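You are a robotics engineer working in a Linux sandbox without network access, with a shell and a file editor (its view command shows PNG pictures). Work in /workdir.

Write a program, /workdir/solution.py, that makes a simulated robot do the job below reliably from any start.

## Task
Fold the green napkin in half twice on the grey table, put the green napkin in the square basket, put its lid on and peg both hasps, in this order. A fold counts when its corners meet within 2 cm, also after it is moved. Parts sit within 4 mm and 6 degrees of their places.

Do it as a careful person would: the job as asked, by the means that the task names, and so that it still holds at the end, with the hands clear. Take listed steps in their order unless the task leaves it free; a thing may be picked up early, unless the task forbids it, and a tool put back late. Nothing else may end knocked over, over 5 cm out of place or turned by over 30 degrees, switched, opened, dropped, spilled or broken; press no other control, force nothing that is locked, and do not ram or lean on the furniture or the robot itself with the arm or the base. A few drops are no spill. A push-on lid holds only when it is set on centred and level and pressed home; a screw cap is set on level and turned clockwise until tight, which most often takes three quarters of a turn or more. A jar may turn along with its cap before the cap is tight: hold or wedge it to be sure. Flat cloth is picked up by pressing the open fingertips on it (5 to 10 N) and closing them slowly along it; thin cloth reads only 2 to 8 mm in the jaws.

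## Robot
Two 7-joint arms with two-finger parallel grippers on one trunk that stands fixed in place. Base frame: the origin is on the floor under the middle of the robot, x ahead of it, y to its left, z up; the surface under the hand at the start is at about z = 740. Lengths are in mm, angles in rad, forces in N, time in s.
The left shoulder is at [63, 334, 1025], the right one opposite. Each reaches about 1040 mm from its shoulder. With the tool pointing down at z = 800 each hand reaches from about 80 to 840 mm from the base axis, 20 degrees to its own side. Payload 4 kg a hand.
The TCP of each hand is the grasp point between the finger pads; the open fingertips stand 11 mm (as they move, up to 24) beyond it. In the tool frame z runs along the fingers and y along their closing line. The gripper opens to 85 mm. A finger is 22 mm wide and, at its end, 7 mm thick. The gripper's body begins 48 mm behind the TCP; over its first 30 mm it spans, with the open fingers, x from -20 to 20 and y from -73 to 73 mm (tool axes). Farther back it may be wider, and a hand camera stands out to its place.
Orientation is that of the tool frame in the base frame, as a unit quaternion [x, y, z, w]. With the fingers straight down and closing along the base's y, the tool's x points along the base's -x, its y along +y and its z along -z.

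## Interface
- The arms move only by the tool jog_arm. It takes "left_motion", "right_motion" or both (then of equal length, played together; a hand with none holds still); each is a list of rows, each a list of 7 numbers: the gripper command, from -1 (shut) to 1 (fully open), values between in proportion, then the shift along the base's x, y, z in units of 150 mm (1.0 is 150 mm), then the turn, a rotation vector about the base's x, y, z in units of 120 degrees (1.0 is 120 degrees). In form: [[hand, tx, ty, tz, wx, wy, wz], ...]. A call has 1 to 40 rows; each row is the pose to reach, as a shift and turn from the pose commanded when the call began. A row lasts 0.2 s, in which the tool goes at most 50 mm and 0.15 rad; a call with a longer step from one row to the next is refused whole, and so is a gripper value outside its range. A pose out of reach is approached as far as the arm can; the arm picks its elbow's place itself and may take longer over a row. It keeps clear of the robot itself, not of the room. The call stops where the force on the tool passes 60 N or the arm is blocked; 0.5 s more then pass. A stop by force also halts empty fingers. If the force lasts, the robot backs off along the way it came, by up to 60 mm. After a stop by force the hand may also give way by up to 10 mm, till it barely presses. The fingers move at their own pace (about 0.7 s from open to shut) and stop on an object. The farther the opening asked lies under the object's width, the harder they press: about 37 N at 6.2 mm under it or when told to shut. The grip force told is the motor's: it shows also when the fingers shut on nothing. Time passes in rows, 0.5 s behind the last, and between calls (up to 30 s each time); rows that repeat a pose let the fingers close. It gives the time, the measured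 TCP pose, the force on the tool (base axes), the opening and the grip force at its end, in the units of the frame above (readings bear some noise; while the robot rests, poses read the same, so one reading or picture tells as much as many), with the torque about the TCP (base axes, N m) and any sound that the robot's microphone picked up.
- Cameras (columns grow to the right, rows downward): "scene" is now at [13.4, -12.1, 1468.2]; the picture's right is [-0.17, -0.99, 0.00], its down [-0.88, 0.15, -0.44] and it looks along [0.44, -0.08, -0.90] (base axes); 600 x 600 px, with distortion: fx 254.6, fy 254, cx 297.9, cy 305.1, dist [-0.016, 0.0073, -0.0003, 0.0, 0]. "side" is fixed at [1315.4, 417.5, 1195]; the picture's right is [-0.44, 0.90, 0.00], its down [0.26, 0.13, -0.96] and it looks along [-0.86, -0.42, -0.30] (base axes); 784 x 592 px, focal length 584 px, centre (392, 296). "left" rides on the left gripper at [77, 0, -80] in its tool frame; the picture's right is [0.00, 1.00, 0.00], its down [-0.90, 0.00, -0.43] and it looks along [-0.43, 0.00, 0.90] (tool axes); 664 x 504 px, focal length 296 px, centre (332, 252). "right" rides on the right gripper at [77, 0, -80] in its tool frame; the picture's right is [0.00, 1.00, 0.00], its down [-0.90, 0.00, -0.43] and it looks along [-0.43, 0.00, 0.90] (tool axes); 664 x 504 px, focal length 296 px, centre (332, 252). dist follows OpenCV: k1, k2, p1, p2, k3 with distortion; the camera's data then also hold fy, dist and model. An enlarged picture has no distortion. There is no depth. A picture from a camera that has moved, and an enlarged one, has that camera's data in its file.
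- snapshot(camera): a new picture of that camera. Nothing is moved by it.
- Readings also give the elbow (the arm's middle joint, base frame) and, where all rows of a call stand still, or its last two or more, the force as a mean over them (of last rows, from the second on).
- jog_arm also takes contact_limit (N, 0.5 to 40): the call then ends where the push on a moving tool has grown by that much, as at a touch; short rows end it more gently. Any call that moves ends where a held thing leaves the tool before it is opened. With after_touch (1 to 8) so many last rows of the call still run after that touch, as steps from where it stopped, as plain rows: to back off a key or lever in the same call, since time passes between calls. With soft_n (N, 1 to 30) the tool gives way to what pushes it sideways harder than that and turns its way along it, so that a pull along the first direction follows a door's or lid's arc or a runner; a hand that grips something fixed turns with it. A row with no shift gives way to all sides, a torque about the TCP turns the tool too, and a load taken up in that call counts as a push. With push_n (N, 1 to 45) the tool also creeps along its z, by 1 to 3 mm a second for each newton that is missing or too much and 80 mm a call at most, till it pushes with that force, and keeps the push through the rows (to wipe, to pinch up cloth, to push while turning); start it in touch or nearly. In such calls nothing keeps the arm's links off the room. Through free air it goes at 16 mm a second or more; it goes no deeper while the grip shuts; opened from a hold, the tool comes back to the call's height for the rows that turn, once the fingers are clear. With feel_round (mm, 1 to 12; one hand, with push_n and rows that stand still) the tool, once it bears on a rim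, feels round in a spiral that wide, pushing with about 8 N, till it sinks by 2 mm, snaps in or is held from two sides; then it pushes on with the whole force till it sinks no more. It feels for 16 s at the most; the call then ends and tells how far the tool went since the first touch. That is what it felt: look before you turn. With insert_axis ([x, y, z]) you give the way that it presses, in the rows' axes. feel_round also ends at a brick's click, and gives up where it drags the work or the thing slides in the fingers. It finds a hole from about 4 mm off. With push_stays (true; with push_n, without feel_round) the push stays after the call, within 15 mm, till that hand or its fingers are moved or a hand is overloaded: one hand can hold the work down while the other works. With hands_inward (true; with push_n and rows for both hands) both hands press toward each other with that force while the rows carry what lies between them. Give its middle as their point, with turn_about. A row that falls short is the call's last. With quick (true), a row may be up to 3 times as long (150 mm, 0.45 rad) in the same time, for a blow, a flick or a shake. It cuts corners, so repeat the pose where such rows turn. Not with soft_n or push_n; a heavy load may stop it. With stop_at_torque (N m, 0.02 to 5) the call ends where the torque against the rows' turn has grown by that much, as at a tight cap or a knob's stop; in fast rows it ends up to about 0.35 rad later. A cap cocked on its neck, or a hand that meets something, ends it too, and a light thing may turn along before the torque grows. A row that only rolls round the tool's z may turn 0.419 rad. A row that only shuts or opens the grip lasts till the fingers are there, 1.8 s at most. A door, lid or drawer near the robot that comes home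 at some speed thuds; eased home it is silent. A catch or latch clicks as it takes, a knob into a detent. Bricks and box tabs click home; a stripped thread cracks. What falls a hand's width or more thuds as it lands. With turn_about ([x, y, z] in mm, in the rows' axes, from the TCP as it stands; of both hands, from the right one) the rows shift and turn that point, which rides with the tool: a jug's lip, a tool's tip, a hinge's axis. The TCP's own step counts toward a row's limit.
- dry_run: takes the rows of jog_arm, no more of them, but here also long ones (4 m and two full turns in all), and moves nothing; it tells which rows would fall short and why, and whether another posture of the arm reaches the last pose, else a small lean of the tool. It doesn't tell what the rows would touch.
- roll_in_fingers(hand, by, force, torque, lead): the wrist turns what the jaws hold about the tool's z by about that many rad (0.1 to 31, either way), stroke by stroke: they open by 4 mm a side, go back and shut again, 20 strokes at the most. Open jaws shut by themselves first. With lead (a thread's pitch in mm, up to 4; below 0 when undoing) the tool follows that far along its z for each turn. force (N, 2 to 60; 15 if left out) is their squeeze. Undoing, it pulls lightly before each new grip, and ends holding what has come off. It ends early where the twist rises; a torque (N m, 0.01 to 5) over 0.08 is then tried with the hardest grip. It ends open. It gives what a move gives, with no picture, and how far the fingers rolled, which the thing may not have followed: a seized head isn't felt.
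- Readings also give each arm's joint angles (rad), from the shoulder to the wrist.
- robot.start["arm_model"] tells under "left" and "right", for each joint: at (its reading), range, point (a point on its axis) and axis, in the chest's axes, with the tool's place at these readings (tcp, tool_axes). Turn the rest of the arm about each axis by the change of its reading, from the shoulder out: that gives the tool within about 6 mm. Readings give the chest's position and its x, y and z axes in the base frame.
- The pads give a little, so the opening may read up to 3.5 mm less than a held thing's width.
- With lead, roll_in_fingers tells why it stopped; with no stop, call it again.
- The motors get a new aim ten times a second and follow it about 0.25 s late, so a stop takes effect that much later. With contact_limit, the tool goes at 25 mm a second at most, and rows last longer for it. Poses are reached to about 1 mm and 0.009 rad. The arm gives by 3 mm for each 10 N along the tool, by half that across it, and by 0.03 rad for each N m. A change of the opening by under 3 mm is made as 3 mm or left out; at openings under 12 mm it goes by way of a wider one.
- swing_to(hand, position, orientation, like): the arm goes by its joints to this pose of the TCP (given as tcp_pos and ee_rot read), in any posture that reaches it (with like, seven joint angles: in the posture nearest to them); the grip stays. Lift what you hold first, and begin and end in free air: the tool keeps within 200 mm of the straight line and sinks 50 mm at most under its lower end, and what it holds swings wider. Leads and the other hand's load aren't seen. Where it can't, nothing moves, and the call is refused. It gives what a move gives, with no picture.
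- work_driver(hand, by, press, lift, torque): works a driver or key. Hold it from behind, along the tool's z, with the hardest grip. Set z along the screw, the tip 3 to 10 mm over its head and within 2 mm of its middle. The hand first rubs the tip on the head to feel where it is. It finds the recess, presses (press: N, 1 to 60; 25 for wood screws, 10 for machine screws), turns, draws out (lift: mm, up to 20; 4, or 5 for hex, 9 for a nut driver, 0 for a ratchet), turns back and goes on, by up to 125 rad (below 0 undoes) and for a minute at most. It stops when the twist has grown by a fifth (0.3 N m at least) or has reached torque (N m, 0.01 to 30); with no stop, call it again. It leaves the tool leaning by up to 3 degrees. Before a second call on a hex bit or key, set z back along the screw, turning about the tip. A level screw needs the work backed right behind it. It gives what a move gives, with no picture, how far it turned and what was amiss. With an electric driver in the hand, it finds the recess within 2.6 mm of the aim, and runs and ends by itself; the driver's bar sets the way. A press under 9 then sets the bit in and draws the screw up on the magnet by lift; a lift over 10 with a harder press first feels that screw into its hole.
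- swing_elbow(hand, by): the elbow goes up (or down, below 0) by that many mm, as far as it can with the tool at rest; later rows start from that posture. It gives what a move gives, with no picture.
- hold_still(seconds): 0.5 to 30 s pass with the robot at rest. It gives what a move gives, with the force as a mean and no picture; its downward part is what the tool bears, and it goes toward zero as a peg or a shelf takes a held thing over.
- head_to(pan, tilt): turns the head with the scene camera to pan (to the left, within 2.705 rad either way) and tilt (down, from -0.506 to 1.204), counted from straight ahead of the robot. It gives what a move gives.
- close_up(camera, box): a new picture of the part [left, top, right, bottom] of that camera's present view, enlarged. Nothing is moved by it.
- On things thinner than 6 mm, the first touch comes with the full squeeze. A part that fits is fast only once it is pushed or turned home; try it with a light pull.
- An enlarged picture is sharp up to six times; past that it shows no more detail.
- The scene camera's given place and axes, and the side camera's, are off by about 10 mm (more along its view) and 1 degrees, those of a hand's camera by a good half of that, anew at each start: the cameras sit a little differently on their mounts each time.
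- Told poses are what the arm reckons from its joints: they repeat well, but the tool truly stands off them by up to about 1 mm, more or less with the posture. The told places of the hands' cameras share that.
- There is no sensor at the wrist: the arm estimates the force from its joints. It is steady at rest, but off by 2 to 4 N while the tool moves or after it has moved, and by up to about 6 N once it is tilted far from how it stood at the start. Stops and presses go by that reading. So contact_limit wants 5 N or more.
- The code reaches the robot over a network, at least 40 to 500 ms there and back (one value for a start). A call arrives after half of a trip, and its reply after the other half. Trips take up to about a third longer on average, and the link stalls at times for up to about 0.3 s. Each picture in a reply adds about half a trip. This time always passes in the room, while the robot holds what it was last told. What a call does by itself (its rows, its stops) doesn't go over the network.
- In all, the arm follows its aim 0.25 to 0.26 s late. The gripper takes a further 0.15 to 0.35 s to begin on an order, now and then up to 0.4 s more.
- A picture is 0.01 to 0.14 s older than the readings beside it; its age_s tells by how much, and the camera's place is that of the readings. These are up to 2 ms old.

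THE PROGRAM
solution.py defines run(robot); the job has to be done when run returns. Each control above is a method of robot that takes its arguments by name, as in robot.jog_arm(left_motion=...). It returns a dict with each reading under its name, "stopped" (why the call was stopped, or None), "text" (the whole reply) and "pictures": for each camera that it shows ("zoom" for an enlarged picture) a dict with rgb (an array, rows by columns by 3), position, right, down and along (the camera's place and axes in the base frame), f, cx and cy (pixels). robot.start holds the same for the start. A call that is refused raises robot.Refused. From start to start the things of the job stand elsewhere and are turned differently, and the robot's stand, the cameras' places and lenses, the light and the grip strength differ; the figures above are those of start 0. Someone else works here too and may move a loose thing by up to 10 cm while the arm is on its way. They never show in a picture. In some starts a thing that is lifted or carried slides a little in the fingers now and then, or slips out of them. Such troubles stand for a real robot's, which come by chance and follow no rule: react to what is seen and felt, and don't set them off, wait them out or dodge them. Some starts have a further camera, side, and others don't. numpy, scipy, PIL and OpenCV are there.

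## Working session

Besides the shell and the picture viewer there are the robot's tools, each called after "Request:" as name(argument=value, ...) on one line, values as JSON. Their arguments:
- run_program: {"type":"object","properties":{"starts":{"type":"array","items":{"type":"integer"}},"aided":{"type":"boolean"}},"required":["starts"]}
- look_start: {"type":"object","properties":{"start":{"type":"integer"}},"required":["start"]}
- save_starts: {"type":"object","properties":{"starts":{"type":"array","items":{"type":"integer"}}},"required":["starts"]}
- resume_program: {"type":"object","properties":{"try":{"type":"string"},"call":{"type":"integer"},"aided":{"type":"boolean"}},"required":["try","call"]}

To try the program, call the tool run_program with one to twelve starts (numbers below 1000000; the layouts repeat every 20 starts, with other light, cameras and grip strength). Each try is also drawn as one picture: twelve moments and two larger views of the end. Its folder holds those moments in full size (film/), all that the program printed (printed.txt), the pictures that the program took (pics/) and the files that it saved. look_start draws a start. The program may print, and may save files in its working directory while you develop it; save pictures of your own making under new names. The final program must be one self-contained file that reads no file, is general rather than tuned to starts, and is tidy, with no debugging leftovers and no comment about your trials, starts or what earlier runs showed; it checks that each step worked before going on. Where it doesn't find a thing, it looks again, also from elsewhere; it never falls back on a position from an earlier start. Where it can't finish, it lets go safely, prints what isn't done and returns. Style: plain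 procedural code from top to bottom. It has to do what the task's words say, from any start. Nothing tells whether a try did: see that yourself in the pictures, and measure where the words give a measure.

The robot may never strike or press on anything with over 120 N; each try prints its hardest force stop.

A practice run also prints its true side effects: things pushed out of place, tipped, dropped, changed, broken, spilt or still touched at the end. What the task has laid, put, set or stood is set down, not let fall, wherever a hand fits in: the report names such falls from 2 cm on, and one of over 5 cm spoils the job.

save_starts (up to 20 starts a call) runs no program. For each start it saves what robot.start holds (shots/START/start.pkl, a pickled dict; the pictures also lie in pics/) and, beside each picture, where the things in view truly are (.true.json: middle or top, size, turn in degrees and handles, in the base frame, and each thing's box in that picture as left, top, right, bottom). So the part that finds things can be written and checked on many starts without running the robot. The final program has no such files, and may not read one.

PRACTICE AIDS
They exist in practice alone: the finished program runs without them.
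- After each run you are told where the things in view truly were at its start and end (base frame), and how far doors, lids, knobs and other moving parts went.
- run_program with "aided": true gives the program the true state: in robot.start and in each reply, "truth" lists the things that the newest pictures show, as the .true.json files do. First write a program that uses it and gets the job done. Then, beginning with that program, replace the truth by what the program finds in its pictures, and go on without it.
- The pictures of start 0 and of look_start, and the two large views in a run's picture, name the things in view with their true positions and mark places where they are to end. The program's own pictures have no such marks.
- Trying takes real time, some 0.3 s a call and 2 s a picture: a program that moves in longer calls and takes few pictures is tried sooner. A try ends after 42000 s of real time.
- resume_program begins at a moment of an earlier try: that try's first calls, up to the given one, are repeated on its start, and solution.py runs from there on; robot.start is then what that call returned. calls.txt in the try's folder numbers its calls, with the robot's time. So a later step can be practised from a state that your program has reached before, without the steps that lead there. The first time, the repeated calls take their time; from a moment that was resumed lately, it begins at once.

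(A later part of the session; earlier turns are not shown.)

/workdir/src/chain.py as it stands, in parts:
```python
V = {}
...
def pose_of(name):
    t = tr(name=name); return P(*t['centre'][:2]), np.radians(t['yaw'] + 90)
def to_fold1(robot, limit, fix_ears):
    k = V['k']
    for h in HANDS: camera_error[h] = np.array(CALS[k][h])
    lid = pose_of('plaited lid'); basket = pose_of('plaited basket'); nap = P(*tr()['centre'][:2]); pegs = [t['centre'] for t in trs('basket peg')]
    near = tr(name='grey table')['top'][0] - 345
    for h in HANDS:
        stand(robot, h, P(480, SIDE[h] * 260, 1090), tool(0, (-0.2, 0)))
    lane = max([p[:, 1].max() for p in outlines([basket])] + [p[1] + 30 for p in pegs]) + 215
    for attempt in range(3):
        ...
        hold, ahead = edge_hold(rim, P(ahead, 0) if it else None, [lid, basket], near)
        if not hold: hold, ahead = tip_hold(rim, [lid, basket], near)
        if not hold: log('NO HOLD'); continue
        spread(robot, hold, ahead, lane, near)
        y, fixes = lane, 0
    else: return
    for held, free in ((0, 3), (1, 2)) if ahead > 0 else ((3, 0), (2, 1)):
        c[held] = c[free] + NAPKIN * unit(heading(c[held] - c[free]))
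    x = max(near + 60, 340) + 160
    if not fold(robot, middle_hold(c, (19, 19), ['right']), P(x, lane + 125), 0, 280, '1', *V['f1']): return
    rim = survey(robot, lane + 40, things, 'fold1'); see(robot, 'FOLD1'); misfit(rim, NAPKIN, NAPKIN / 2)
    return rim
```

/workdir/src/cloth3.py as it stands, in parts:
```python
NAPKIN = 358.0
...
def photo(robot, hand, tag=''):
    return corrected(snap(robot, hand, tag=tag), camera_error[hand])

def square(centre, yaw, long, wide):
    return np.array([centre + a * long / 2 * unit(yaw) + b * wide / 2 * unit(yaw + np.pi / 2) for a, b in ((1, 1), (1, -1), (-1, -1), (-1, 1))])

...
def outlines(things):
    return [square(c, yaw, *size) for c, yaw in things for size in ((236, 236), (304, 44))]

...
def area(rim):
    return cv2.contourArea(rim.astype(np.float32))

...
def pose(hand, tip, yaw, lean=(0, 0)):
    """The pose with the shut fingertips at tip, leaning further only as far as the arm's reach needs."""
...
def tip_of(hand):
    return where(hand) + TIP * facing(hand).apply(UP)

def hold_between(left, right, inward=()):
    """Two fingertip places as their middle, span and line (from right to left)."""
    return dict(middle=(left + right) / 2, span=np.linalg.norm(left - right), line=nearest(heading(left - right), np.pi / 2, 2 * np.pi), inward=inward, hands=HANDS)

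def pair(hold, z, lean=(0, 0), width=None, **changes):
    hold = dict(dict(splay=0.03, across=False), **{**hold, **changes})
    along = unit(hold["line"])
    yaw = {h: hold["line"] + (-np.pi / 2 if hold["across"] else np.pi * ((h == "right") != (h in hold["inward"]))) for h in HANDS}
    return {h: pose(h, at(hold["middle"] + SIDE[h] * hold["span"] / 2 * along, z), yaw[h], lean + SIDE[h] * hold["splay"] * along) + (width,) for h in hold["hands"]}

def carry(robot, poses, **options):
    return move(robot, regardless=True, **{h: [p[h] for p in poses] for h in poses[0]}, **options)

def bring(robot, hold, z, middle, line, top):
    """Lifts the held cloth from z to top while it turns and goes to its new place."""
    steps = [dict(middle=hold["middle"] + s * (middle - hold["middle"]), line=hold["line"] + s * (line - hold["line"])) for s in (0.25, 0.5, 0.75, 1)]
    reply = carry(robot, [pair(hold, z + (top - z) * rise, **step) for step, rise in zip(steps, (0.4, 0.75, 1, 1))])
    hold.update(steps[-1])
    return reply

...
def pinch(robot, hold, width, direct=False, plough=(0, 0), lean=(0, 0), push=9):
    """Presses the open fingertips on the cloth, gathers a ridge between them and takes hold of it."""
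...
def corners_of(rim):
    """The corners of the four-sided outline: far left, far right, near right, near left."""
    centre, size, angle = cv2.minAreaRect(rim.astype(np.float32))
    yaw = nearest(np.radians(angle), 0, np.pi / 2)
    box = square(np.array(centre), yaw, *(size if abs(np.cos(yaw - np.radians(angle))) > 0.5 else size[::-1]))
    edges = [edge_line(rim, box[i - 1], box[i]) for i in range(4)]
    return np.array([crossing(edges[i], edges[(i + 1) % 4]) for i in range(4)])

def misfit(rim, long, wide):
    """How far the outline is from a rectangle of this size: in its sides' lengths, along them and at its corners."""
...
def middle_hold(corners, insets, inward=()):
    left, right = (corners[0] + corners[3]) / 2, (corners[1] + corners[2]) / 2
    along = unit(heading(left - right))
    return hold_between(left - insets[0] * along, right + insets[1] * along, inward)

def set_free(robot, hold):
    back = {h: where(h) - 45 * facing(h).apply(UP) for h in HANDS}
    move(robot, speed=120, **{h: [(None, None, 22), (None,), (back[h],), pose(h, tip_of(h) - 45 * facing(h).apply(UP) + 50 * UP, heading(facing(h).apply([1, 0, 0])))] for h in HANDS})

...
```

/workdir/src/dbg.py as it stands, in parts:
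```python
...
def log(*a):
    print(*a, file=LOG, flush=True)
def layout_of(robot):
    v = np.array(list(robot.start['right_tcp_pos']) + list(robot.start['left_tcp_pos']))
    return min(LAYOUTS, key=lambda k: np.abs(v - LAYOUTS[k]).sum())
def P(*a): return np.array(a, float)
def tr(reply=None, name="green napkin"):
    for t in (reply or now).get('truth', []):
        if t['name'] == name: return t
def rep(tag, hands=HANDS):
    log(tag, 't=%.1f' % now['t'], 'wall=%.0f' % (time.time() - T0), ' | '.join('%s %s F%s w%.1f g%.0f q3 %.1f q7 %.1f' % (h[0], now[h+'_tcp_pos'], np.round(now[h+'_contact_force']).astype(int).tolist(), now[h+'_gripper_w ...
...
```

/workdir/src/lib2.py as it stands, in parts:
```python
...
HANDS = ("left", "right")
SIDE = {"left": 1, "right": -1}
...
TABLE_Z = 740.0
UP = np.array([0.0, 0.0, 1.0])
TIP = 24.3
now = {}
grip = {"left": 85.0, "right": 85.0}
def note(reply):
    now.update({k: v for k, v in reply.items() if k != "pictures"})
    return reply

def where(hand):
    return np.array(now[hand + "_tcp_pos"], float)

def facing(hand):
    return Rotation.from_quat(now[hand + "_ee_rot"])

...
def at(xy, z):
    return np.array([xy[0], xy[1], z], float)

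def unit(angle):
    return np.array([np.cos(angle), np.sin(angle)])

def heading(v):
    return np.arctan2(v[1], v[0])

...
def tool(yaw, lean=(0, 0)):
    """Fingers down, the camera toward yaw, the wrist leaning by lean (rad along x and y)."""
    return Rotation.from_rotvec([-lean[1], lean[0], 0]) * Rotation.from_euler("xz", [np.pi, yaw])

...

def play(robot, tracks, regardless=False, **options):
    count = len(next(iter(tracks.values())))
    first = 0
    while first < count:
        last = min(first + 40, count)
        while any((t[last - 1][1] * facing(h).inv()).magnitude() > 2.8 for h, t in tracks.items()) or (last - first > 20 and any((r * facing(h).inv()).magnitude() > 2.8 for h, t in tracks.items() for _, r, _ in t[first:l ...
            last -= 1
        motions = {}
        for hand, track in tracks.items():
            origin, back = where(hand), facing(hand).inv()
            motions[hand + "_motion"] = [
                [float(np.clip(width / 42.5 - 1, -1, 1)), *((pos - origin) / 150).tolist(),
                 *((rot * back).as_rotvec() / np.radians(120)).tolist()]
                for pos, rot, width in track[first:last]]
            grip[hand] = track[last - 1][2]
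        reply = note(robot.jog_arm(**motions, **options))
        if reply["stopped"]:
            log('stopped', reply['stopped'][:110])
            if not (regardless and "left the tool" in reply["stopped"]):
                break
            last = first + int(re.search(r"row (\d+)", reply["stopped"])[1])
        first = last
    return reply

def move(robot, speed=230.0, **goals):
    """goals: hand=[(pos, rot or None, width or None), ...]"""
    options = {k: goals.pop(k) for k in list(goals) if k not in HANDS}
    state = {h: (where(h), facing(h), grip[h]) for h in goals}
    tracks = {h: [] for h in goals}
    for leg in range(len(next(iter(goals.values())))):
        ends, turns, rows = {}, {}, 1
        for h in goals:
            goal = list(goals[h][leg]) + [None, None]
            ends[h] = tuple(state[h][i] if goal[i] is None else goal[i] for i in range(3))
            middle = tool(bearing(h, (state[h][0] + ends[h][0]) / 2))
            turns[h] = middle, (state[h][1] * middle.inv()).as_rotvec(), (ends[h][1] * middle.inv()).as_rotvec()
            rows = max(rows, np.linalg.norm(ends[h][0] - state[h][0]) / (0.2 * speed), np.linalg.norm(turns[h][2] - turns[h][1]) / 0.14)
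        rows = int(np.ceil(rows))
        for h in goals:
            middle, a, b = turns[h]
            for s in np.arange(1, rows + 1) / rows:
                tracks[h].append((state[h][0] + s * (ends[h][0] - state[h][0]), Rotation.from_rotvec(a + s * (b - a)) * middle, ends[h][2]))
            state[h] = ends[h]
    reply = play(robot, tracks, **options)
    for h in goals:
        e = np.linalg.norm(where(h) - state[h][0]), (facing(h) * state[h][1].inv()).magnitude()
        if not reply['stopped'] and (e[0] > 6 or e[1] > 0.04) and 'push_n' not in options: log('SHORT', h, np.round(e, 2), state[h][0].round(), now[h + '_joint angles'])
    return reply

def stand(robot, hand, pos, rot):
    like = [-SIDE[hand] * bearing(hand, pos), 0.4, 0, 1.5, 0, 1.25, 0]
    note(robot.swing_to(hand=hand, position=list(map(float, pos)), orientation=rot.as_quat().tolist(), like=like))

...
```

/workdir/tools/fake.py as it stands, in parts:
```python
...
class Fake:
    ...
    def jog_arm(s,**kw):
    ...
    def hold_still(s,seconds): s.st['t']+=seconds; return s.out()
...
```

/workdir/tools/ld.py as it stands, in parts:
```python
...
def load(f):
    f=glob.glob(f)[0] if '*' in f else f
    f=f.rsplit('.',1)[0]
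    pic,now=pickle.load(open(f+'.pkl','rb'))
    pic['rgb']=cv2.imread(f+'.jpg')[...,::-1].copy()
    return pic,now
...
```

```bash
cd /workdir && python - <<'EOF'
s=open('src/lib2.py').read()
a=s.index('def play('); b=s.index('def move(')
s=s[:a]+'''def play(robot, tracks, regardless=False, **options):
    """Sends rows of (position, orientation, opening) for one hand or both, in as many calls as they need."""
    while True:
        jump = max(max(np.linalg.norm(t[0][0] - where(h)) / 49, (t[0][1] * facing(h).inv()).magnitude() / 0.145) for h, t in tracks.items())
        lead = np.arange(1, np.ceil(jump)) / np.ceil(jump)
        tracks = {h: [(where(h) + s * (t[0][0] - where(h)), Rotation.from_rotvec(s * (t[0][1] * facing(h).inv()).as_rotvec()) * facing(h), t[0][2]) for s in lead] + t
                  for h, t in tracks.items()}
        turned = np.max([[(rot * facing(h).inv()).magnitude() for _, rot, _ in t[:40]] for h, t in tracks.items()], axis=0)
        count = np.argmax(np.r_[turned > 2.8, True])
        motions = {h + "_motion": [[float(np.clip(width / 42.5 - 1, -1, 1)), *((pos - where(h)) / 150).tolist(),
                                    *((rot * facing(h).inv()).as_rotvec() / np.radians(120)).tolist()]
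                                   for pos, rot, width in t[:count]] for h, t in tracks.items()}
        reply = note(robot.jog_arm(**motions, **options))
        grip.update({h: t[count - 1][2] for h, t in tracks.items()})
        if reply["stopped"]:
            log('stopped', reply['stopped'][:110])
            if not (regardless and "left the tool" in reply["stopped"]):
                return reply
            count = int(re.search(r"row (\\d+)", reply["stopped"])[1])
            reply = dict(reply, stopped=None)
        tracks = {h: t[count:] for h, t in tracks.items()}
        if not any(tracks.values()):
            return reply

'''+s[b:]
s=s.replace("np.linalg.norm(turns[h][2] - turns[h][1]) / 0.14)","np.linalg.norm(turns[h][2] - turns[h][1]) / 0.135)")
open('src/lib3.py','w').write(s)

s=open('src/cloth3.py').read()
a=s.index('def set_free(')
s=s[:a]+'''def set_free(robot, hands):
    back = {h: where(h) - 45 * facing(h).apply(UP) for h in hands}
    move(robot, speed=120, **{h: [(None, None, 22), (None,), (back[h],), pose(h, tip_of(h) - 45 * facing(h).apply(UP) + 50 * UP, heading(facing(h).apply([1, 0, 0])))] for h in hands})

def lay(robot, hold, end, line, way, run, top, tag):
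    """Lifts till the layers hang together and draws them out on the table."""
    see(robot, tag + 'shut')
    carry(robot, [pair(hold, 770), pair(hold, 840)])
    bring(robot, hold, 840, end - run * way, line, top)
    hold['span'] += 2
    see(robot, tag + 'hang')
    path = ((run - 25, top - 52, 0), (run - 90, top - 62, 0.1), (100, 825, 0.27), (0, 753, 0.45))
    carry(robot, [pair(hold, z, lean * way, middle=end - back * way) for back, z, lean in path], speed=200); see(robot, tag + 'laid')

def roll(robot, hand, centre, out, into, radius, tilt, angles, sign=1):
    """Carries the held end of the crease round its middle, over the cloth."""
    out, into = at(out, 0), at(into, 0)
    rows = []
    for a in angles:
        ray, level = (np.cos(a) * out + np.sin(a) * (np.cos(t) * into + np.sin(t) * UP) for t in (tilt, min(tilt, 0.7)))
        down = 0.48 * into - UP
        down -= (down @ level) * level
        down /= np.linalg.norm(down)
        rot = Rotation.from_matrix(np.c_[sign * level, np.cross(down, sign * level), down])
        tip = at(centre, 786) + radius * ray + 33 * down
        rows.append((tip - TIP * down, rot))
    return move(robot, regardless=True, speed=V.get('speed', 200), **{hand: rows})

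def scoop(robot, hold, inward, depth, lean):
    """With the wrists leaning outward, the outer fingers run in under the edge and raise it against the inner ones."""
    def rows(width):
        tilt = lean or np.arcsin(min(0.55, 7 / max(width, 1)))
        shorter = 57.15 - np.sqrt(57.15 ** 2 - (width / 2 - 5) ** 2)
        z = TABLE_Z + (width / 2 + 7) * np.sin(tilt) - shorter * np.cos(tilt)
        return pair(hold, z, -tilt * inward, middle=hold["middle"] + (depth - width / 2 * np.cos(tilt) + shorter * np.sin(tilt)) * inward)
    widest = depth + 14
    first = rows(widest)
    if carry(robot, [{h: (first[h][0] + z * UP, first[h][1], widest) for h in HANDS} for z in (70, 4)])["stopped"]:
        return False
    widths = np.r_[[widest] * 4, np.linspace(widest, 8, int((widest - 8) / 4) + 1), 4, 0, 0, 0]
    play(robot, {h: [(rows(max(w, 4))[h][0] - first[h][0] + where(h), rows(max(w, 4))[h][1], ahead) for w, ahead in zip(widths, np.r_[widths[1:], 0])] for h in HANDS}, regardless=True, push_n=8)
    hold["middle"] = hold["middle"] + (depth - 2) * inward
    if max(map(gap, HANDS)) > 9:
        note(robot.hold_still(seconds=1))
    rep('SCOOP')
    return min(map(gap, HANDS)) > 1.3
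'''
open('src/cloth4.py','w').write(s)

s=open('src/chain.py').read()
s=s.replace('def to_fold1','def to_flat')
a=s.index('    x = max(near + 60, 340) + 160')
s=s[:a]+'    return c\n'
open('src/chain2.py','w').write(s)
EOF
cat > src/exp16.py <<'EOF'
def watch(robot, hand, xy, side):
    move(robot, **{hand: [(at(xy + P(-20, side * 360), 960), tool(0, (0, side * 0.55)), 85)]})
def run(robot):
    note(robot.start); V['k'] = layout_of(robot); v = STARTS.index(V['k'])
    V.update(way='AB'[v % 2], tilts=[(0.7, 0.35, 0.7), (0.35, 1.1, 0.5), (1.1, 0.7, 0.35)][v // 2 % 3], pinned=v >= 6, scoops=[(24, 0.35), (24, 0), (30, 0.5), (30, 0.25), (32, 0)])
    log('layout', V)
    c = to_flat(robot, 200, True)
    if c is None: return
    lane, things = V['lane'], V['things']
    if V['way'] == 'A':
        hold, end, line, way, mover, free = middle_hold(c, (19, 19)), P(480, lane), np.pi / 2, P(-1, 0), 'right', 'left'
    else:
        hold, end, line, way, mover, free = middle_hold(c, (19, 19), ['right']), P(max(V['near'] + 60, 370) + 160, min(lane + 100, 170)), 0, P(0, 1), 'left', 'right'
    if not pinch(robot, hold, 52): return
    lay(robot, hold, end, line, way, 260, 930, '1')
    centre, out, radius = end + 15 * way, SIDE[mover] * unit(line), hold['span'] / 2
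    angles = np.linspace(0, np.pi, 25)
    if V['pinned']:
        roll(robot, mover, centre, out, -way, radius, V['tilts'][0], angles[1:12]); see(robot, 'Rpin', mover)
    set_free(robot, [free])
    watch(robot, free, centre - 90 * way, SIDE[free])
    see(robot, 'FOLD1', free)
    for n, tilt in enumerate(V['tilts']):
        if n:
            roll(robot, mover, centre, out, -way, radius, 0.6, angles[::-1][1:]); see(robot, 'UNDO', free)
        roll(robot, mover, centre, out, -way, radius, tilt, angles[12 if V['pinned'] and n == 0 else 1:17]); see(robot, 'Rmid', free)
        roll(robot, mover, centre, out, -way, radius, tilt, angles[17:]); see(robot, 'ROLL%02d' % (tilt * 10), free); snap(robot, mover, tag='own')
    set_free(robot, [mover])
    move(robot, **{mover: [(at(where(mover), 950),)]})
    y = centre[1] + (85 if V['way'] == 'A' else -85)
    rim = survey(robot, y, things, 'fold2'); see(robot, 'FOLD2'); misfit(rim, NAPKIN / 2, NAPKIN / 2)
    for n in range(3):
        if now['t'] > 310 or area(rim) > 1.5 * 179 ** 2: return
        c = corners_of(rim)
        depth, lean = V['scoops'][(v // 2 + 2 * n) % 5]
        a, b = (c[3], c[2]) if V['way'] == 'A' or n else (c[0], c[1])
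        along = unit(heading(a - b)); inward = P(along[1], -along[0]) * (1 if V['way'] == 'A' or n else -1)
        hold = hold_between((a + b) / 2 + 64 * along, (a + b) / 2 - 64 * along)
        if not scoop(robot, hold, inward, depth, lean): return
        carry(robot, [pair(hold, 765, -0.3 * inward)])
        y = np.clip(0, lane - 65, lane + 65)
        lay(robot, hold, P(470, y), np.pi / 2, P(-1, 0), 260, 945, 'T%d_%02d' % (depth, lean * 100))
        set_free(robot, HANDS)
        rim = survey(robot, y, things, 'again'); see(robot, 'END'); misfit(rim, NAPKIN / 2, NAPKIN / 2)
STARTS = [0, 1, 3, 4, 6, 8, 9, 10, 12, 13, 16, 19]
EOF
cat src/lib3.py src/dbg.py src/cloth4.py src/cals.py src/chain2.py src/exp16.py > solution.py
cat > tools/t_fake.py <<'EOF'
import sys,os,json; sys.path.insert(0,'/workdir/tools'); os.chdir('/tmp')
from fake import *
exec(open('/workdir/solution.py').read())
snap=lambda *a,**k:None
see=lambda *a,**k:None
def rimof(c,y,a,b):
    q=square(c,y,a,b); return np.concatenate([np.linspace(q[i-1],q[i],200) for i in range(4)])
for k in STARTS:
    T=json.load(open(f'/workdir/shots/{k}/pics/000_scene.true.json'))['things']
    r=Fake(k,T); note(r.start)
    basket=pose_of('plaited basket'); near = tr(name='grey table')['top'][0] - 345
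    lane = max([p[:, 1].max() for p in outlines([basket])]) + 215
    def home(y): move(r, **{h: [(at(P(480,y) + (0, SIDE[h] * 130), 1050), tool(SIDE[h] * np.pi / 2), 50)] for h in HANDS})
    def to_flat(robot,*a):
        for h in HANDS: stand(r,h,P(480, SIDE[h] * 260, 1090), tool(0, (-0.2, 0)))
        home(lane); V.update(lane=lane,things=[],basket=basket,near=near)
        return corners_of(rimof(P(500,lane),0.05,358,358))
    def survey(robot,y,*a):
        home(y); return rimof(P(530,y),0,179,179)
    run(r)
    print(k,round(lane),V.get('way'),round(r.st['t']),len(r.bad),r.bad[::max(1,len(r.bad)//3)])
EOF
python tools/t_fake.py
```

```text
0 23 A 132 0 []
1 74 B 143 1 [('right', 28.5, [367.0, 200.0, 815.0], 736, np.float64(-1.04))]
3 69 A 128 0 []
4 95 B 138 1 [('right', 28.5, [367.0, 200.0, 815.0], 736, np.float64(-1.04))]
6 31 A 132 0 []
8 25 B 143 0 []
9 52 A 132 0 []
10 29 B 143 0 []
12 149 A 130 4 [('right', 32.8, [575.0, 262.0, 817.0], 733, np.float64(-0.04)), ('right', 32.8, [561.0, 276.0, 812.0], 734, np.float64(0.06)), ('right', 67.4, [458.0, 306.0, 950.0], 735, np.float64(0.56)), ('right', 68.5, [458.0, 297.0, 954.0], 732, np.float64(0.44))]
13 60 B 140 0 []
16 135 A 133 1 [('right', 70.6, [458.0, 293.0, 950.0], 734, np.float64(0.57))]
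19 -98 B 142 0 []
```

```bash
cd /workdir && python - <<'EOF'
s=open('src/exp16.py').read()
s=s.replace("np.pi / 2, P(-1, 0), 'right', 'left'","np.pi / 2, P(-1, 0), *HANDS[::1 if lane > 55 else -1]")
s=s.replace("y = centre[1] + (85 if V['way'] == 'A' else -85)","y = centre[1] + (-85 * SIDE[mover] if V['way'] == 'A' else -85)")
open('src/exp16.py','w').write(s)
EOF
cat src/lib3.py src/dbg.py src/cloth4.py src/cals.py src/chain2.py src/exp16.py > solution.py; python tools/t_fake.py
```

```text
0 23 A 132 0 []
1 74 B 143 1 [('right', 28.5, [367.0, 200.0, 815.0], 736, np.float64(-1.04))]
3 69 A 127 0 []
4 95 B 138 1 [('right', 28.5, [367.0, 200.0, 815.0], 736, np.float64(-1.04))]
6 31 A 132 0 []
8 25 B 143 0 []
9 52 A 132 0 []
10 29 B 143 0 []
12 149 A 129 0 []
13 60 B 140 0 []
16 135 A 132 0 []
19 -98 B 142 0 []
```

Request:
run_program(starts=[0,1,3,4,6,8,9,10,12,13,16,19], aided=true)

```text
start 0: the program ran to its end; ended at 258 s after 134 calls; force stops 0; side effects: none; picture: runs/030_start0/film.png
truly, at the start (base frame, mm): green napkin middle [549.0, -29.0, 759.0], its own corners [[519.0, -17.0, 741.0], [460.0, -105.0, 741.0], [591.0, -159.0, 741.0], [664.0, 84.0, 741.0]], 33% lying open; grey table top [635.0, -140.0, 740.0], turned -90.0 degrees; square basket top [550.0, -334.0, 745.0], turned -77.0 degrees; plaited basket middle [550.0, -334.0, 770.0], turned -77.0 degrees; plaited lid middle [472.0, 316.0, 759.0], turned -21.0 degrees; basket peg middle [317.0, -258.0, 760.0], turned -106.0 degrees; basket peg middle [328.0, -425.0, 760.0], turned -88.0 degrees; folded blue t-shirt middle [481.0, -605.0, 771.0], turned -89.0 degrees; folded blue t-shirt middle [480.0, -613.0, 750.0], turned -91.0 degrees
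truly, at the end (base frame, mm): green napkin middle [544.0, -20.0, 747.0], its own corners [[608.0, 70.0, 747.0], [635.0, 77.0, 741.0], [671.0, 27.0, 741.0], [648.0, -7.0, 741.0]], 31% lying open; grey table top [635.0, -140.0, 740.0], turned -90.0 degrees; square basket top [550.0, -334.0, 745.0], turned -77.0 degrees; plaited basket middle [550.0, -334.0, 770.0], turned -77.0 degrees; plaited lid middle [473.0, 355.0, 759.0], turned -90.0 degrees; basket peg middle [317.0, -258.0, 760.0], turned -106.0 degrees; basket peg middle [328.0, -425.0, 760.0], turned -88.0 degrees

start 1: the program ran to its end; ended at 312 s after 143 calls; force stops 0; side effects: picnic napkin is still touched; picture: runs/030_start1/film.png
truly, at the start (base frame, mm): green napkin middle [577.0, 64.0, 759.0], its own corners [[541.0, 78.0, 741.0], [473.0, -6.0, 773.0], [640.0, -43.0, 741.0], [623.0, 178.0, 741.0]], 30% lying open; grey table top [635.0, -90.0, 740.0], turned -90.0 degrees; square basket top [571.0, -274.0, 745.0], turned -82.0 degrees; plaited basket middle [571.0, -274.0, 770.0], turned -82.0 degrees; plaited lid middle [495.0, 358.0, 759.0], turned 107.0 degrees; basket peg middle [336.0, -244.0, 760.0], turned -100.0 degrees; basket peg middle [335.0, -392.0, 760.0], turned -70.0 degrees; folded blue t-shirt middle [481.0, -555.0, 771.0], turned -89.0 degrees; folded blue t-shirt middle [480.0, -563.0, 750.0], turned -91.0 degrees
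truly, at the end (base frame, mm): green napkin middle [557.0, 40.0, 748.0], its own corners [[663.0, 26.0, 741.0], [612.0, -90.0, 741.0], [651.0, -20.0, 743.0], [671.0, 87.0, 757.0]], 32% lying open; grey table top [635.0, -90.0, 740.0], turned -90.0 degrees; square basket top [574.0, -292.0, 745.0], turned -81.0 degrees; plaited basket middle [574.0, -292.0, 770.0], turned -81.0 degrees; plaited lid middle [496.0, 406.0, 759.0], turned 89.0 degrees; basket peg middle [336.0, -244.0, 760.0], turned -100.0 degrees; basket peg middle [335.0, -392.0, 760.0], turned -70.0 degrees

start 3: the program ran to its end; ended at 240 s after 120 calls; force stops 0; side effects: picnic napkin is still touched; picture: runs/030_start3/film.png
truly, at the start (base frame, mm): green napkin middle [521.0, 63.0, 760.0], its own corners [[479.0, 77.0, 741.0], [425.0, 8.0, 741.0], [584.0, -25.0, 741.0], [581.0, 173.0, 741.0]], 32% lying open; grey table top [585.0, -90.0, 740.0], turned -90.0 degrees; square basket top [500.0, -276.0, 745.0], turned -84.0 degrees; plaited basket middle [500.0, -276.0, 770.0], turned -84.0 degrees; plaited lid middle [429.0, 355.0, 759.0], turned -77.0 degrees; basket peg middle [278.0, -239.0, 760.0], turned -99.0 degrees; basket peg middle [301.0, -356.0, 760.0], turned -96.0 degrees; folded blue t-shirt middle [431.0, -555.0, 771.0], turned -89.0 degrees; folded blue t-shirt middle [430.0, -563.0, 750.0], turned -91.0 degrees; small yellow t-shirt middle [793.0, -581.0, 772.0], its own corners (two of the hem, then the upper outer ends) [[714.0, -585.0, 741.0], [786.0, -577.0, 741.0], [842.0, -679.0, 741.0], [738.0, -504.0, 741.0]], the middle of its top edge [877.0, -603.0, 745.0], 20% lying open
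truly, at the end (base frame, mm): green napkin middle [568.0, 66.0, 750.0], its own corners [[645.0, -47.0, 741.0], [669.0, 89.0, 741.0], [669.0, 82.0, 741.0], [619.0, -27.0, 743.0]], 26% lying open; grey table top [585.0, -90.0, 740.0], turned -90.0 degrees; square basket top [500.0, -276.0, 745.0], turned -84.0 degrees; plaited basket middle [500.0, -276.0, 770.0], turned -84.0 degrees; plaited lid middle [430.0, 402.0, 759.0], turned -90.0 degrees; basket peg middle [278.0, -239.0, 760.0], turned -99.0 degrees; basket peg middle [301.0, -356.0, 760.0], turned -96.0 degrees

start 4: the program ran to its end; ended at 227 s after 106 calls; force stops 0; side effects: picnic napkin is still touched; picture: runs/030_start4/film.png
truly, at the start (base frame, mm): green napkin middle [530.0, -9.0, 758.0], its own corners [[501.0, 0.0, 741.0], [434.0, -81.0, 741.0], [612.0, -126.0, 741.0], [640.0, 124.0, 741.0]], 37% lying open; grey table top [635.0, -90.0, 740.0], turned -90.0 degrees; square basket top [572.0, -274.0, 745.0], turned -7.0 degrees; plaited basket middle [572.0, -274.0, 770.0], turned -7.0 degrees; plaited lid middle [464.0, 422.0, 759.0], turned -149.0 degrees; basket peg middle [333.0, -222.0, 760.0], turned -105.0 degrees; basket peg middle [326.0, -348.0, 760.0], turned -72.0 degrees; folded blue t-shirt middle [481.0, -555.0, 771.0], turned -89.0 degrees; folded blue t-shirt middle [480.0, -563.0, 750.0], turned -91.0 degrees
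truly, at the end (base frame, mm): green napkin middle [429.0, 102.0, 744.0], its own corners [[346.0, 16.0, 748.0], [341.0, 25.0, 741.0], [337.0, 27.0, 741.0], [376.0, 23.0, 742.0]], 26% lying open; grey table top [635.0, -90.0, 740.0], turned -90.0 degrees; square basket top [572.0, -274.0, 745.0], turned -7.0 degrees; plaited basket middle [572.0, -274.0, 770.0], turned -7.0 degrees; plaited lid middle [464.0, 426.0, 759.0], turned -90.0 degrees; basket peg middle [333.0, -222.0, 760.0], turned -105.0 degrees; basket peg middle [326.0, -348.0, 760.0], turned -72.0 degrees

start 6: the program ran to its end; ended at 230 s after 96 calls; force stops 0; side effects: none; picture: runs/030_start6/film.png
truly, at the start (base frame, mm): green napkin middle [450.0, -59.0, 759.0], its own corners [[432.0, -29.0, 741.0], [350.0, -119.0, 741.0], [485.0, -195.0, 741.0], [565.0, 42.0, 741.0]], 35% lying open; grey table top [585.0, -140.0, 740.0], turned -90.0 degrees; square basket top [506.0, -314.0, 745.0], turned -84.0 degrees; plaited basket middle [506.0, -314.0, 770.0], turned -84.0 degrees; plaited lid middle [436.0, 302.0, 759.0], turned 58.0 degrees; basket peg middle [306.0, -303.0, 760.0], turned -115.0 degrees; basket peg middle [287.0, -444.0, 760.0], turned -89.0 degrees; folded blue t-shirt middle [431.0, -605.0, 771.0], turned -89.0 degrees; folded blue t-shirt middle [430.0, -613.0, 750.0], turned -91.0 degrees
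truly, at the end (base frame, mm): green napkin middle [488.0, -107.0, 750.0], its own corners [[272.0, -174.0, 745.0], [556.0, -62.0, 753.0], [624.0, -194.0, 755.0], [505.0, -133.0, 740.0]], 30% lying open; grey table top [585.0, -140.0, 740.0], turned -90.0 degrees; square basket top [506.0, -314.0, 745.0], turned -84.0 degrees; plaited basket middle [506.0, -314.0, 770.0], turned -84.0 degrees; plaited lid middle [436.0, 363.0, 759.0], turned 89.0 degrees; basket peg middle [306.0, -303.0, 760.0], turned -115.0 degrees; basket peg middle [287.0, -444.0, 760.0], turned -89.0 degrees

start 8: the program ran to its end; ended at 249 s after 112 calls; force stops 0; side effects: picnic napkin is still touched; picture: runs/030_start8/film.png
truly, at the start (base frame, mm): green napkin middle [423.0, 21.0, 760.0], its own corners [[402.0, 35.0, 741.0], [327.0, -40.0, 741.0], [480.0, -101.0, 741.0], [542.0, 140.0, 741.0]], 34% lying open; grey table top [585.0, -140.0, 740.0], turned -90.0 degrees; square basket top [498.0, -323.0, 745.0], turned -98.0 degrees; plaited basket middle [498.0, -323.0, 770.0], turned -98.0 degrees; plaited lid middle [414.0, 309.0, 759.0], turned 168.0 degrees; basket peg middle [292.0, -280.0, 760.0], turned -106.0 degrees; basket peg middle [281.0, -406.0, 760.0], turned -83.0 degrees; folded blue t-shirt middle [431.0, -605.0, 771.0], turned -89.0 degrees; folded blue t-shirt middle [430.0, -613.0, 750.0], turned -91.0 degrees
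truly, at the end (base frame, mm): green napkin middle [583.0, 29.0, 748.0], its own corners [[619.0, 131.0, 741.0], [621.0, -96.0, 741.0], [662.0, -94.0, 741.0], [626.0, 83.0, 741.0]], 33% lying open; grey table top [585.0, -140.0, 740.0], turned -90.0 degrees; square basket top [498.0, -323.0, 745.0], turned -98.0 degrees; plaited basket middle [498.0, -323.0, 770.0], turned -98.0 degrees; plaited lid middle [421.0, 358.0, 759.0], turned 90.0 degrees; basket peg middle [292.0, -280.0, 760.0], turned -106.0 degrees; basket peg middle [281.0, -406.0, 760.0], turned -83.0 degrees

start 9: the program ran to its end; ended at 241 s after 113 calls; force stops 0; side effects: picnic napkin is still touched; picture: runs/030_start9/film.png
truly, at the start (base frame, mm): green napkin middle [568.0, 9.0, 759.0], its own corners [[525.0, 31.0, 741.0], [459.0, -59.0, 749.0], [600.0, -146.0, 741.0], [663.0, 107.0, 741.0]], 34% lying open; grey table top [635.0, -90.0, 740.0], turned -90.0 degrees; square basket top [577.0, -287.0, 745.0], turned -87.0 degrees; plaited basket middle [577.0, -287.0, 770.0], turned -87.0 degrees; plaited lid middle [487.0, 410.0, 759.0], turned -106.0 degrees; basket peg middle [343.0, -225.0, 760.0], turned -59.0 degrees; basket peg middle [358.0, -392.0, 760.0], turned -69.0 degrees; folded blue t-shirt middle [481.0, -555.0, 771.0], turned -89.0 degrees; folded blue t-shirt middle [480.0, -563.0, 750.0], turned -91.0 degrees
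truly, at the end (base frame, mm): green napkin middle [580.0, -55.0, 748.0], its own corners [[653.0, 79.0, 746.0], [652.0, 73.0, 741.0], [680.0, -126.0, 744.0], [685.0, -133.0, 743.0]], 33% lying open; grey table top [635.0, -90.0, 740.0], turned -90.0 degrees; square basket top [577.0, -287.0, 745.0], turned -87.0 degrees; plaited basket middle [577.0, -287.0, 770.0], turned -87.0 degrees; plaited lid middle [487.0, 385.0, 759.0], turned -91.0 degrees; basket peg middle [343.0, -225.0, 760.0], turned -59.0 degrees; basket peg middle [358.0, -392.0, 760.0], turned -69.0 degrees

start 10: the program ran to its end; ended at 256 s after 115 calls; force stops 0; side effects: none; picture: runs/030_start10/film.png
truly, at the start (base frame, mm): green napkin middle [570.0, 10.0, 757.0], its own corners [[535.0, 23.0, 741.0], [485.0, -81.0, 741.0], [668.0, -80.0, 741.0], [624.0, 110.0, 741.0]], 32% lying open; grey table top [635.0, -140.0, 740.0], turned -90.0 degrees; square basket top [564.0, -326.0, 745.0], turned -78.0 degrees; plaited basket middle [564.0, -326.0, 770.0], turned -78.0 degrees; plaited lid middle [449.0, 349.0, 759.0], turned 176.0 degrees; basket peg middle [340.0, -286.0, 760.0], turned -101.0 degrees; basket peg middle [325.0, -434.0, 760.0], turned -101.0 degrees; folded blue t-shirt middle [481.0, -605.0, 771.0], turned -89.0 degrees; folded blue t-shirt middle [480.0, -613.0, 750.0], turned -91.0 degrees
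truly, at the end (base frame, mm): green napkin middle [527.0, 41.0, 742.0], its own corners [[357.0, 215.0, 741.0], [354.0, -140.0, 742.0], [707.0, -123.0, 741.0], [657.0, 179.0, 742.0]], 94% lying open; grey table top [635.0, -140.0, 740.0], turned -90.0 degrees; square basket top [564.0, -326.0, 745.0], turned -78.0 degrees; plaited basket middle [564.0, -326.0, 770.0], turned -78.0 degrees; plaited lid middle [534.0, 362.0, 759.0], turned 90.0 degrees; basket peg middle [340.0, -286.0, 760.0], turned -101.0 degrees; basket peg middle [325.0, -434.0, 760.0], turned -101.0 degrees

start 12: the program ran to its end; ended at 240 s after 99 calls; force stops 0; side effects: picnic napkin is still touched; picture: runs/030_start12/film.png
truly, at the start (base frame, mm): green napkin middle [551.0, 123.0, 760.0], its own corners [[523.0, 160.0, 741.0], [444.0, 95.0, 741.0], [570.0, -26.0, 741.0], [627.0, 196.0, 741.0]], 31% lying open; grey table top [685.0, -40.0, 740.0], turned -90.0 degrees; square basket top [615.0, -208.0, 745.0], turned -103.0 degrees; plaited basket middle [615.0, -208.0, 770.0], turned -103.0 degrees; plaited lid middle [530.0, 414.0, 759.0], turned 172.0 degrees; basket peg middle [407.0, -184.0, 760.0], turned -91.0 degrees; basket peg middle [406.0, -340.0, 760.0], turned -95.0 degrees; folded blue t-shirt middle [531.0, -505.0, 771.0], turned -89.0 degrees; folded blue t-shirt middle [530.0, -513.0, 750.0], turned -91.0 degrees
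truly, at the end (base frame, mm): green napkin middle [568.0, 52.0, 742.0], its own corners [[641.0, -38.0, 741.0], [643.0, -37.0, 741.0], [644.0, -36.0, 742.0], [654.0, -23.0, 741.0]], 26% lying open; grey table top [685.0, -40.0, 740.0], turned -90.0 degrees; square basket top [615.0, -208.0, 745.0], turned -103.0 degrees; plaited basket middle [615.0, -208.0, 770.0], turned -103.0 degrees; plaited lid middle [532.0, 480.0, 759.0], turned 90.0 degrees; basket peg middle [407.0, -184.0, 760.0], turned -91.0 degrees; basket peg middle [406.0, -340.0, 760.0], turned -95.0 degrees

start 13: the program ran to its end; ended at 210 s after 85 calls; force stops 0; side effects: none; picture: runs/030_start13/film.png
truly, at the start (base frame, mm): green napkin middle [541.0, 16.0, 758.0], its own corners [[506.0, 38.0, 741.0], [433.0, -15.0, 741.0], [618.0, -83.0, 741.0], [617.0, 119.0, 741.0]], 34% lying open; grey table top [635.0, -90.0, 740.0], turned -90.0 degrees; square basket top [584.0, -287.0, 745.0], turned -97.0 degrees; plaited basket middle [584.0, -287.0, 770.0], turned -97.0 degrees; plaited lid middle [496.0, 360.0, 759.0], turned -18.0 degrees; basket peg middle [350.0, -252.0, 760.0], turned -83.0 degrees; basket peg middle [339.0, -385.0, 760.0], turned -94.0 degrees; folded blue t-shirt middle [481.0, -555.0, 771.0], turned -89.0 degrees; folded blue t-shirt middle [480.0, -563.0, 750.0], turned -91.0 degrees
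truly, at the end (base frame, mm): green napkin middle [497.0, 73.0, 741.0], its own corners [[332.0, 255.0, 743.0], [315.0, -100.0, 741.0], [672.0, -107.0, 741.0], [657.0, 231.0, 741.0]], 97% lying open; grey table top [635.0, -90.0, 740.0], turned -90.0 degrees; square basket top [584.0, -289.0, 745.0], turned -97.0 degrees; plaited basket middle [584.0, -289.0, 770.0], turned -97.0 degrees; plaited lid middle [495.0, 393.0, 759.0], turned -91.0 degrees; basket peg middle [350.0, -252.0, 760.0], turned -83.0 degrees; basket peg middle [339.0, -385.0, 760.0], turned -94.0 degrees

start 16: the program ran to its end; ended at 354 s after 166 calls; force stops 0; side effects: none; picture: runs/030_start16/film.png
truly, at the start (base frame, mm): green napkin middle [529.0, 102.0, 762.0], its own corners [[494.0, 115.0, 741.0], [430.0, 27.0, 762.0], [590.0, -33.0, 741.0], [565.0, 187.0, 741.0]], 31% lying open; grey table top [585.0, 10.0, 740.0], turned -90.0 degrees; square basket top [528.0, -202.0, 745.0], turned -92.0 degrees; plaited basket middle [528.0, -202.0, 770.0], turned -92.0 degrees; plaited lid middle [434.0, 456.0, 759.0], turned 57.0 degrees; basket peg middle [319.0, -142.0, 760.0], turned -115.0 degrees; basket peg middle [279.0, -260.0, 760.0], turned -89.0 degrees; folded blue t-shirt middle [431.0, -455.0, 771.0], turned -89.0 degrees; folded blue t-shirt middle [430.0, -463.0, 750.0], turned -91.0 degrees; small yellow t-shirt middle [793.0, -481.0, 772.0], its own corners (two of the hem, then the upper outer ends) [[714.0, -486.0, 741.0], [786.0, -477.0, 741.0], [842.0, -579.0, 741.0], [738.0, -404.0, 741.0]], the middle of its top edge [877.0, -503.0, 745.0], 20% lying open
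truly, at the end (base frame, mm): green napkin middle [547.0, 42.0, 746.0], its own corners [[620.0, -44.0, 748.0], [624.0, -40.0, 741.0], [623.0, -61.0, 742.0], [577.0, 66.0, 742.0]], 27% lying open; grey table top [585.0, 10.0, 740.0], turned -90.0 degrees; square basket top [528.0, -202.0, 745.0], turned -92.0 degrees; plaited basket middle [528.0, -202.0, 770.0], turned -92.0 degrees; plaited lid middle [435.0, 469.0, 759.0], turned 90.0 degrees; basket peg middle [319.0, -142.0, 760.0], turned -115.0 degrees; basket peg middle [279.0, -260.0, 760.0], turned -89.0 degrees

start 19: the program ran to its end; ended at 319 s after 142 calls; force stops 0; side effects: none; picture: runs/030_start19/film.png
truly, at the start (base frame, mm): green napkin middle [567.0, -49.0, 757.0], its own corners [[529.0, -41.0, 741.0], [466.0, -95.0, 741.0], [631.0, -156.0, 741.0], [656.0, 64.0, 741.0]], 35% lying open; grey table top [635.0, -240.0, 740.0], turned -90.0 degrees; square basket top [564.0, -446.0, 745.0], turned -98.0 degrees; plaited basket middle [564.0, -446.0, 770.0], turned -98.0 degrees; plaited lid middle [487.0, 236.0, 759.0], turned -71.0 degrees; basket peg middle [319.0, -372.0, 760.0], turned -88.0 degrees; basket peg middle [364.0, -504.0, 760.0], turned -86.0 degrees; folded blue t-shirt middle [481.0, -705.0, 771.0], turned -89.0 degrees; folded blue t-shirt middle [480.0, -713.0, 750.0], turned -91.0 degrees
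truly, at the end (base frame, mm): green napkin middle [544.0, -33.0, 743.0], its own corners [[647.0, -110.0, 742.0], [629.0, -114.0, 741.0], [631.0, -102.0, 741.0], [577.0, -124.0, 751.0]], 28% lying open; grey table top [635.0, -240.0, 740.0], turned -90.0 degrees; square basket top [564.0, -446.0, 745.0], turned -98.0 degrees; plaited basket middle [564.0, -446.0, 770.0], turned -98.0 degrees; plaited lid middle [486.0, 235.0, 759.0], turned -90.0 degrees; basket peg middle [319.0, -372.0, 760.0], turned -88.0 degrees; basket peg middle [364.0, -504.0, 760.0], turned -86.0 degrees
```

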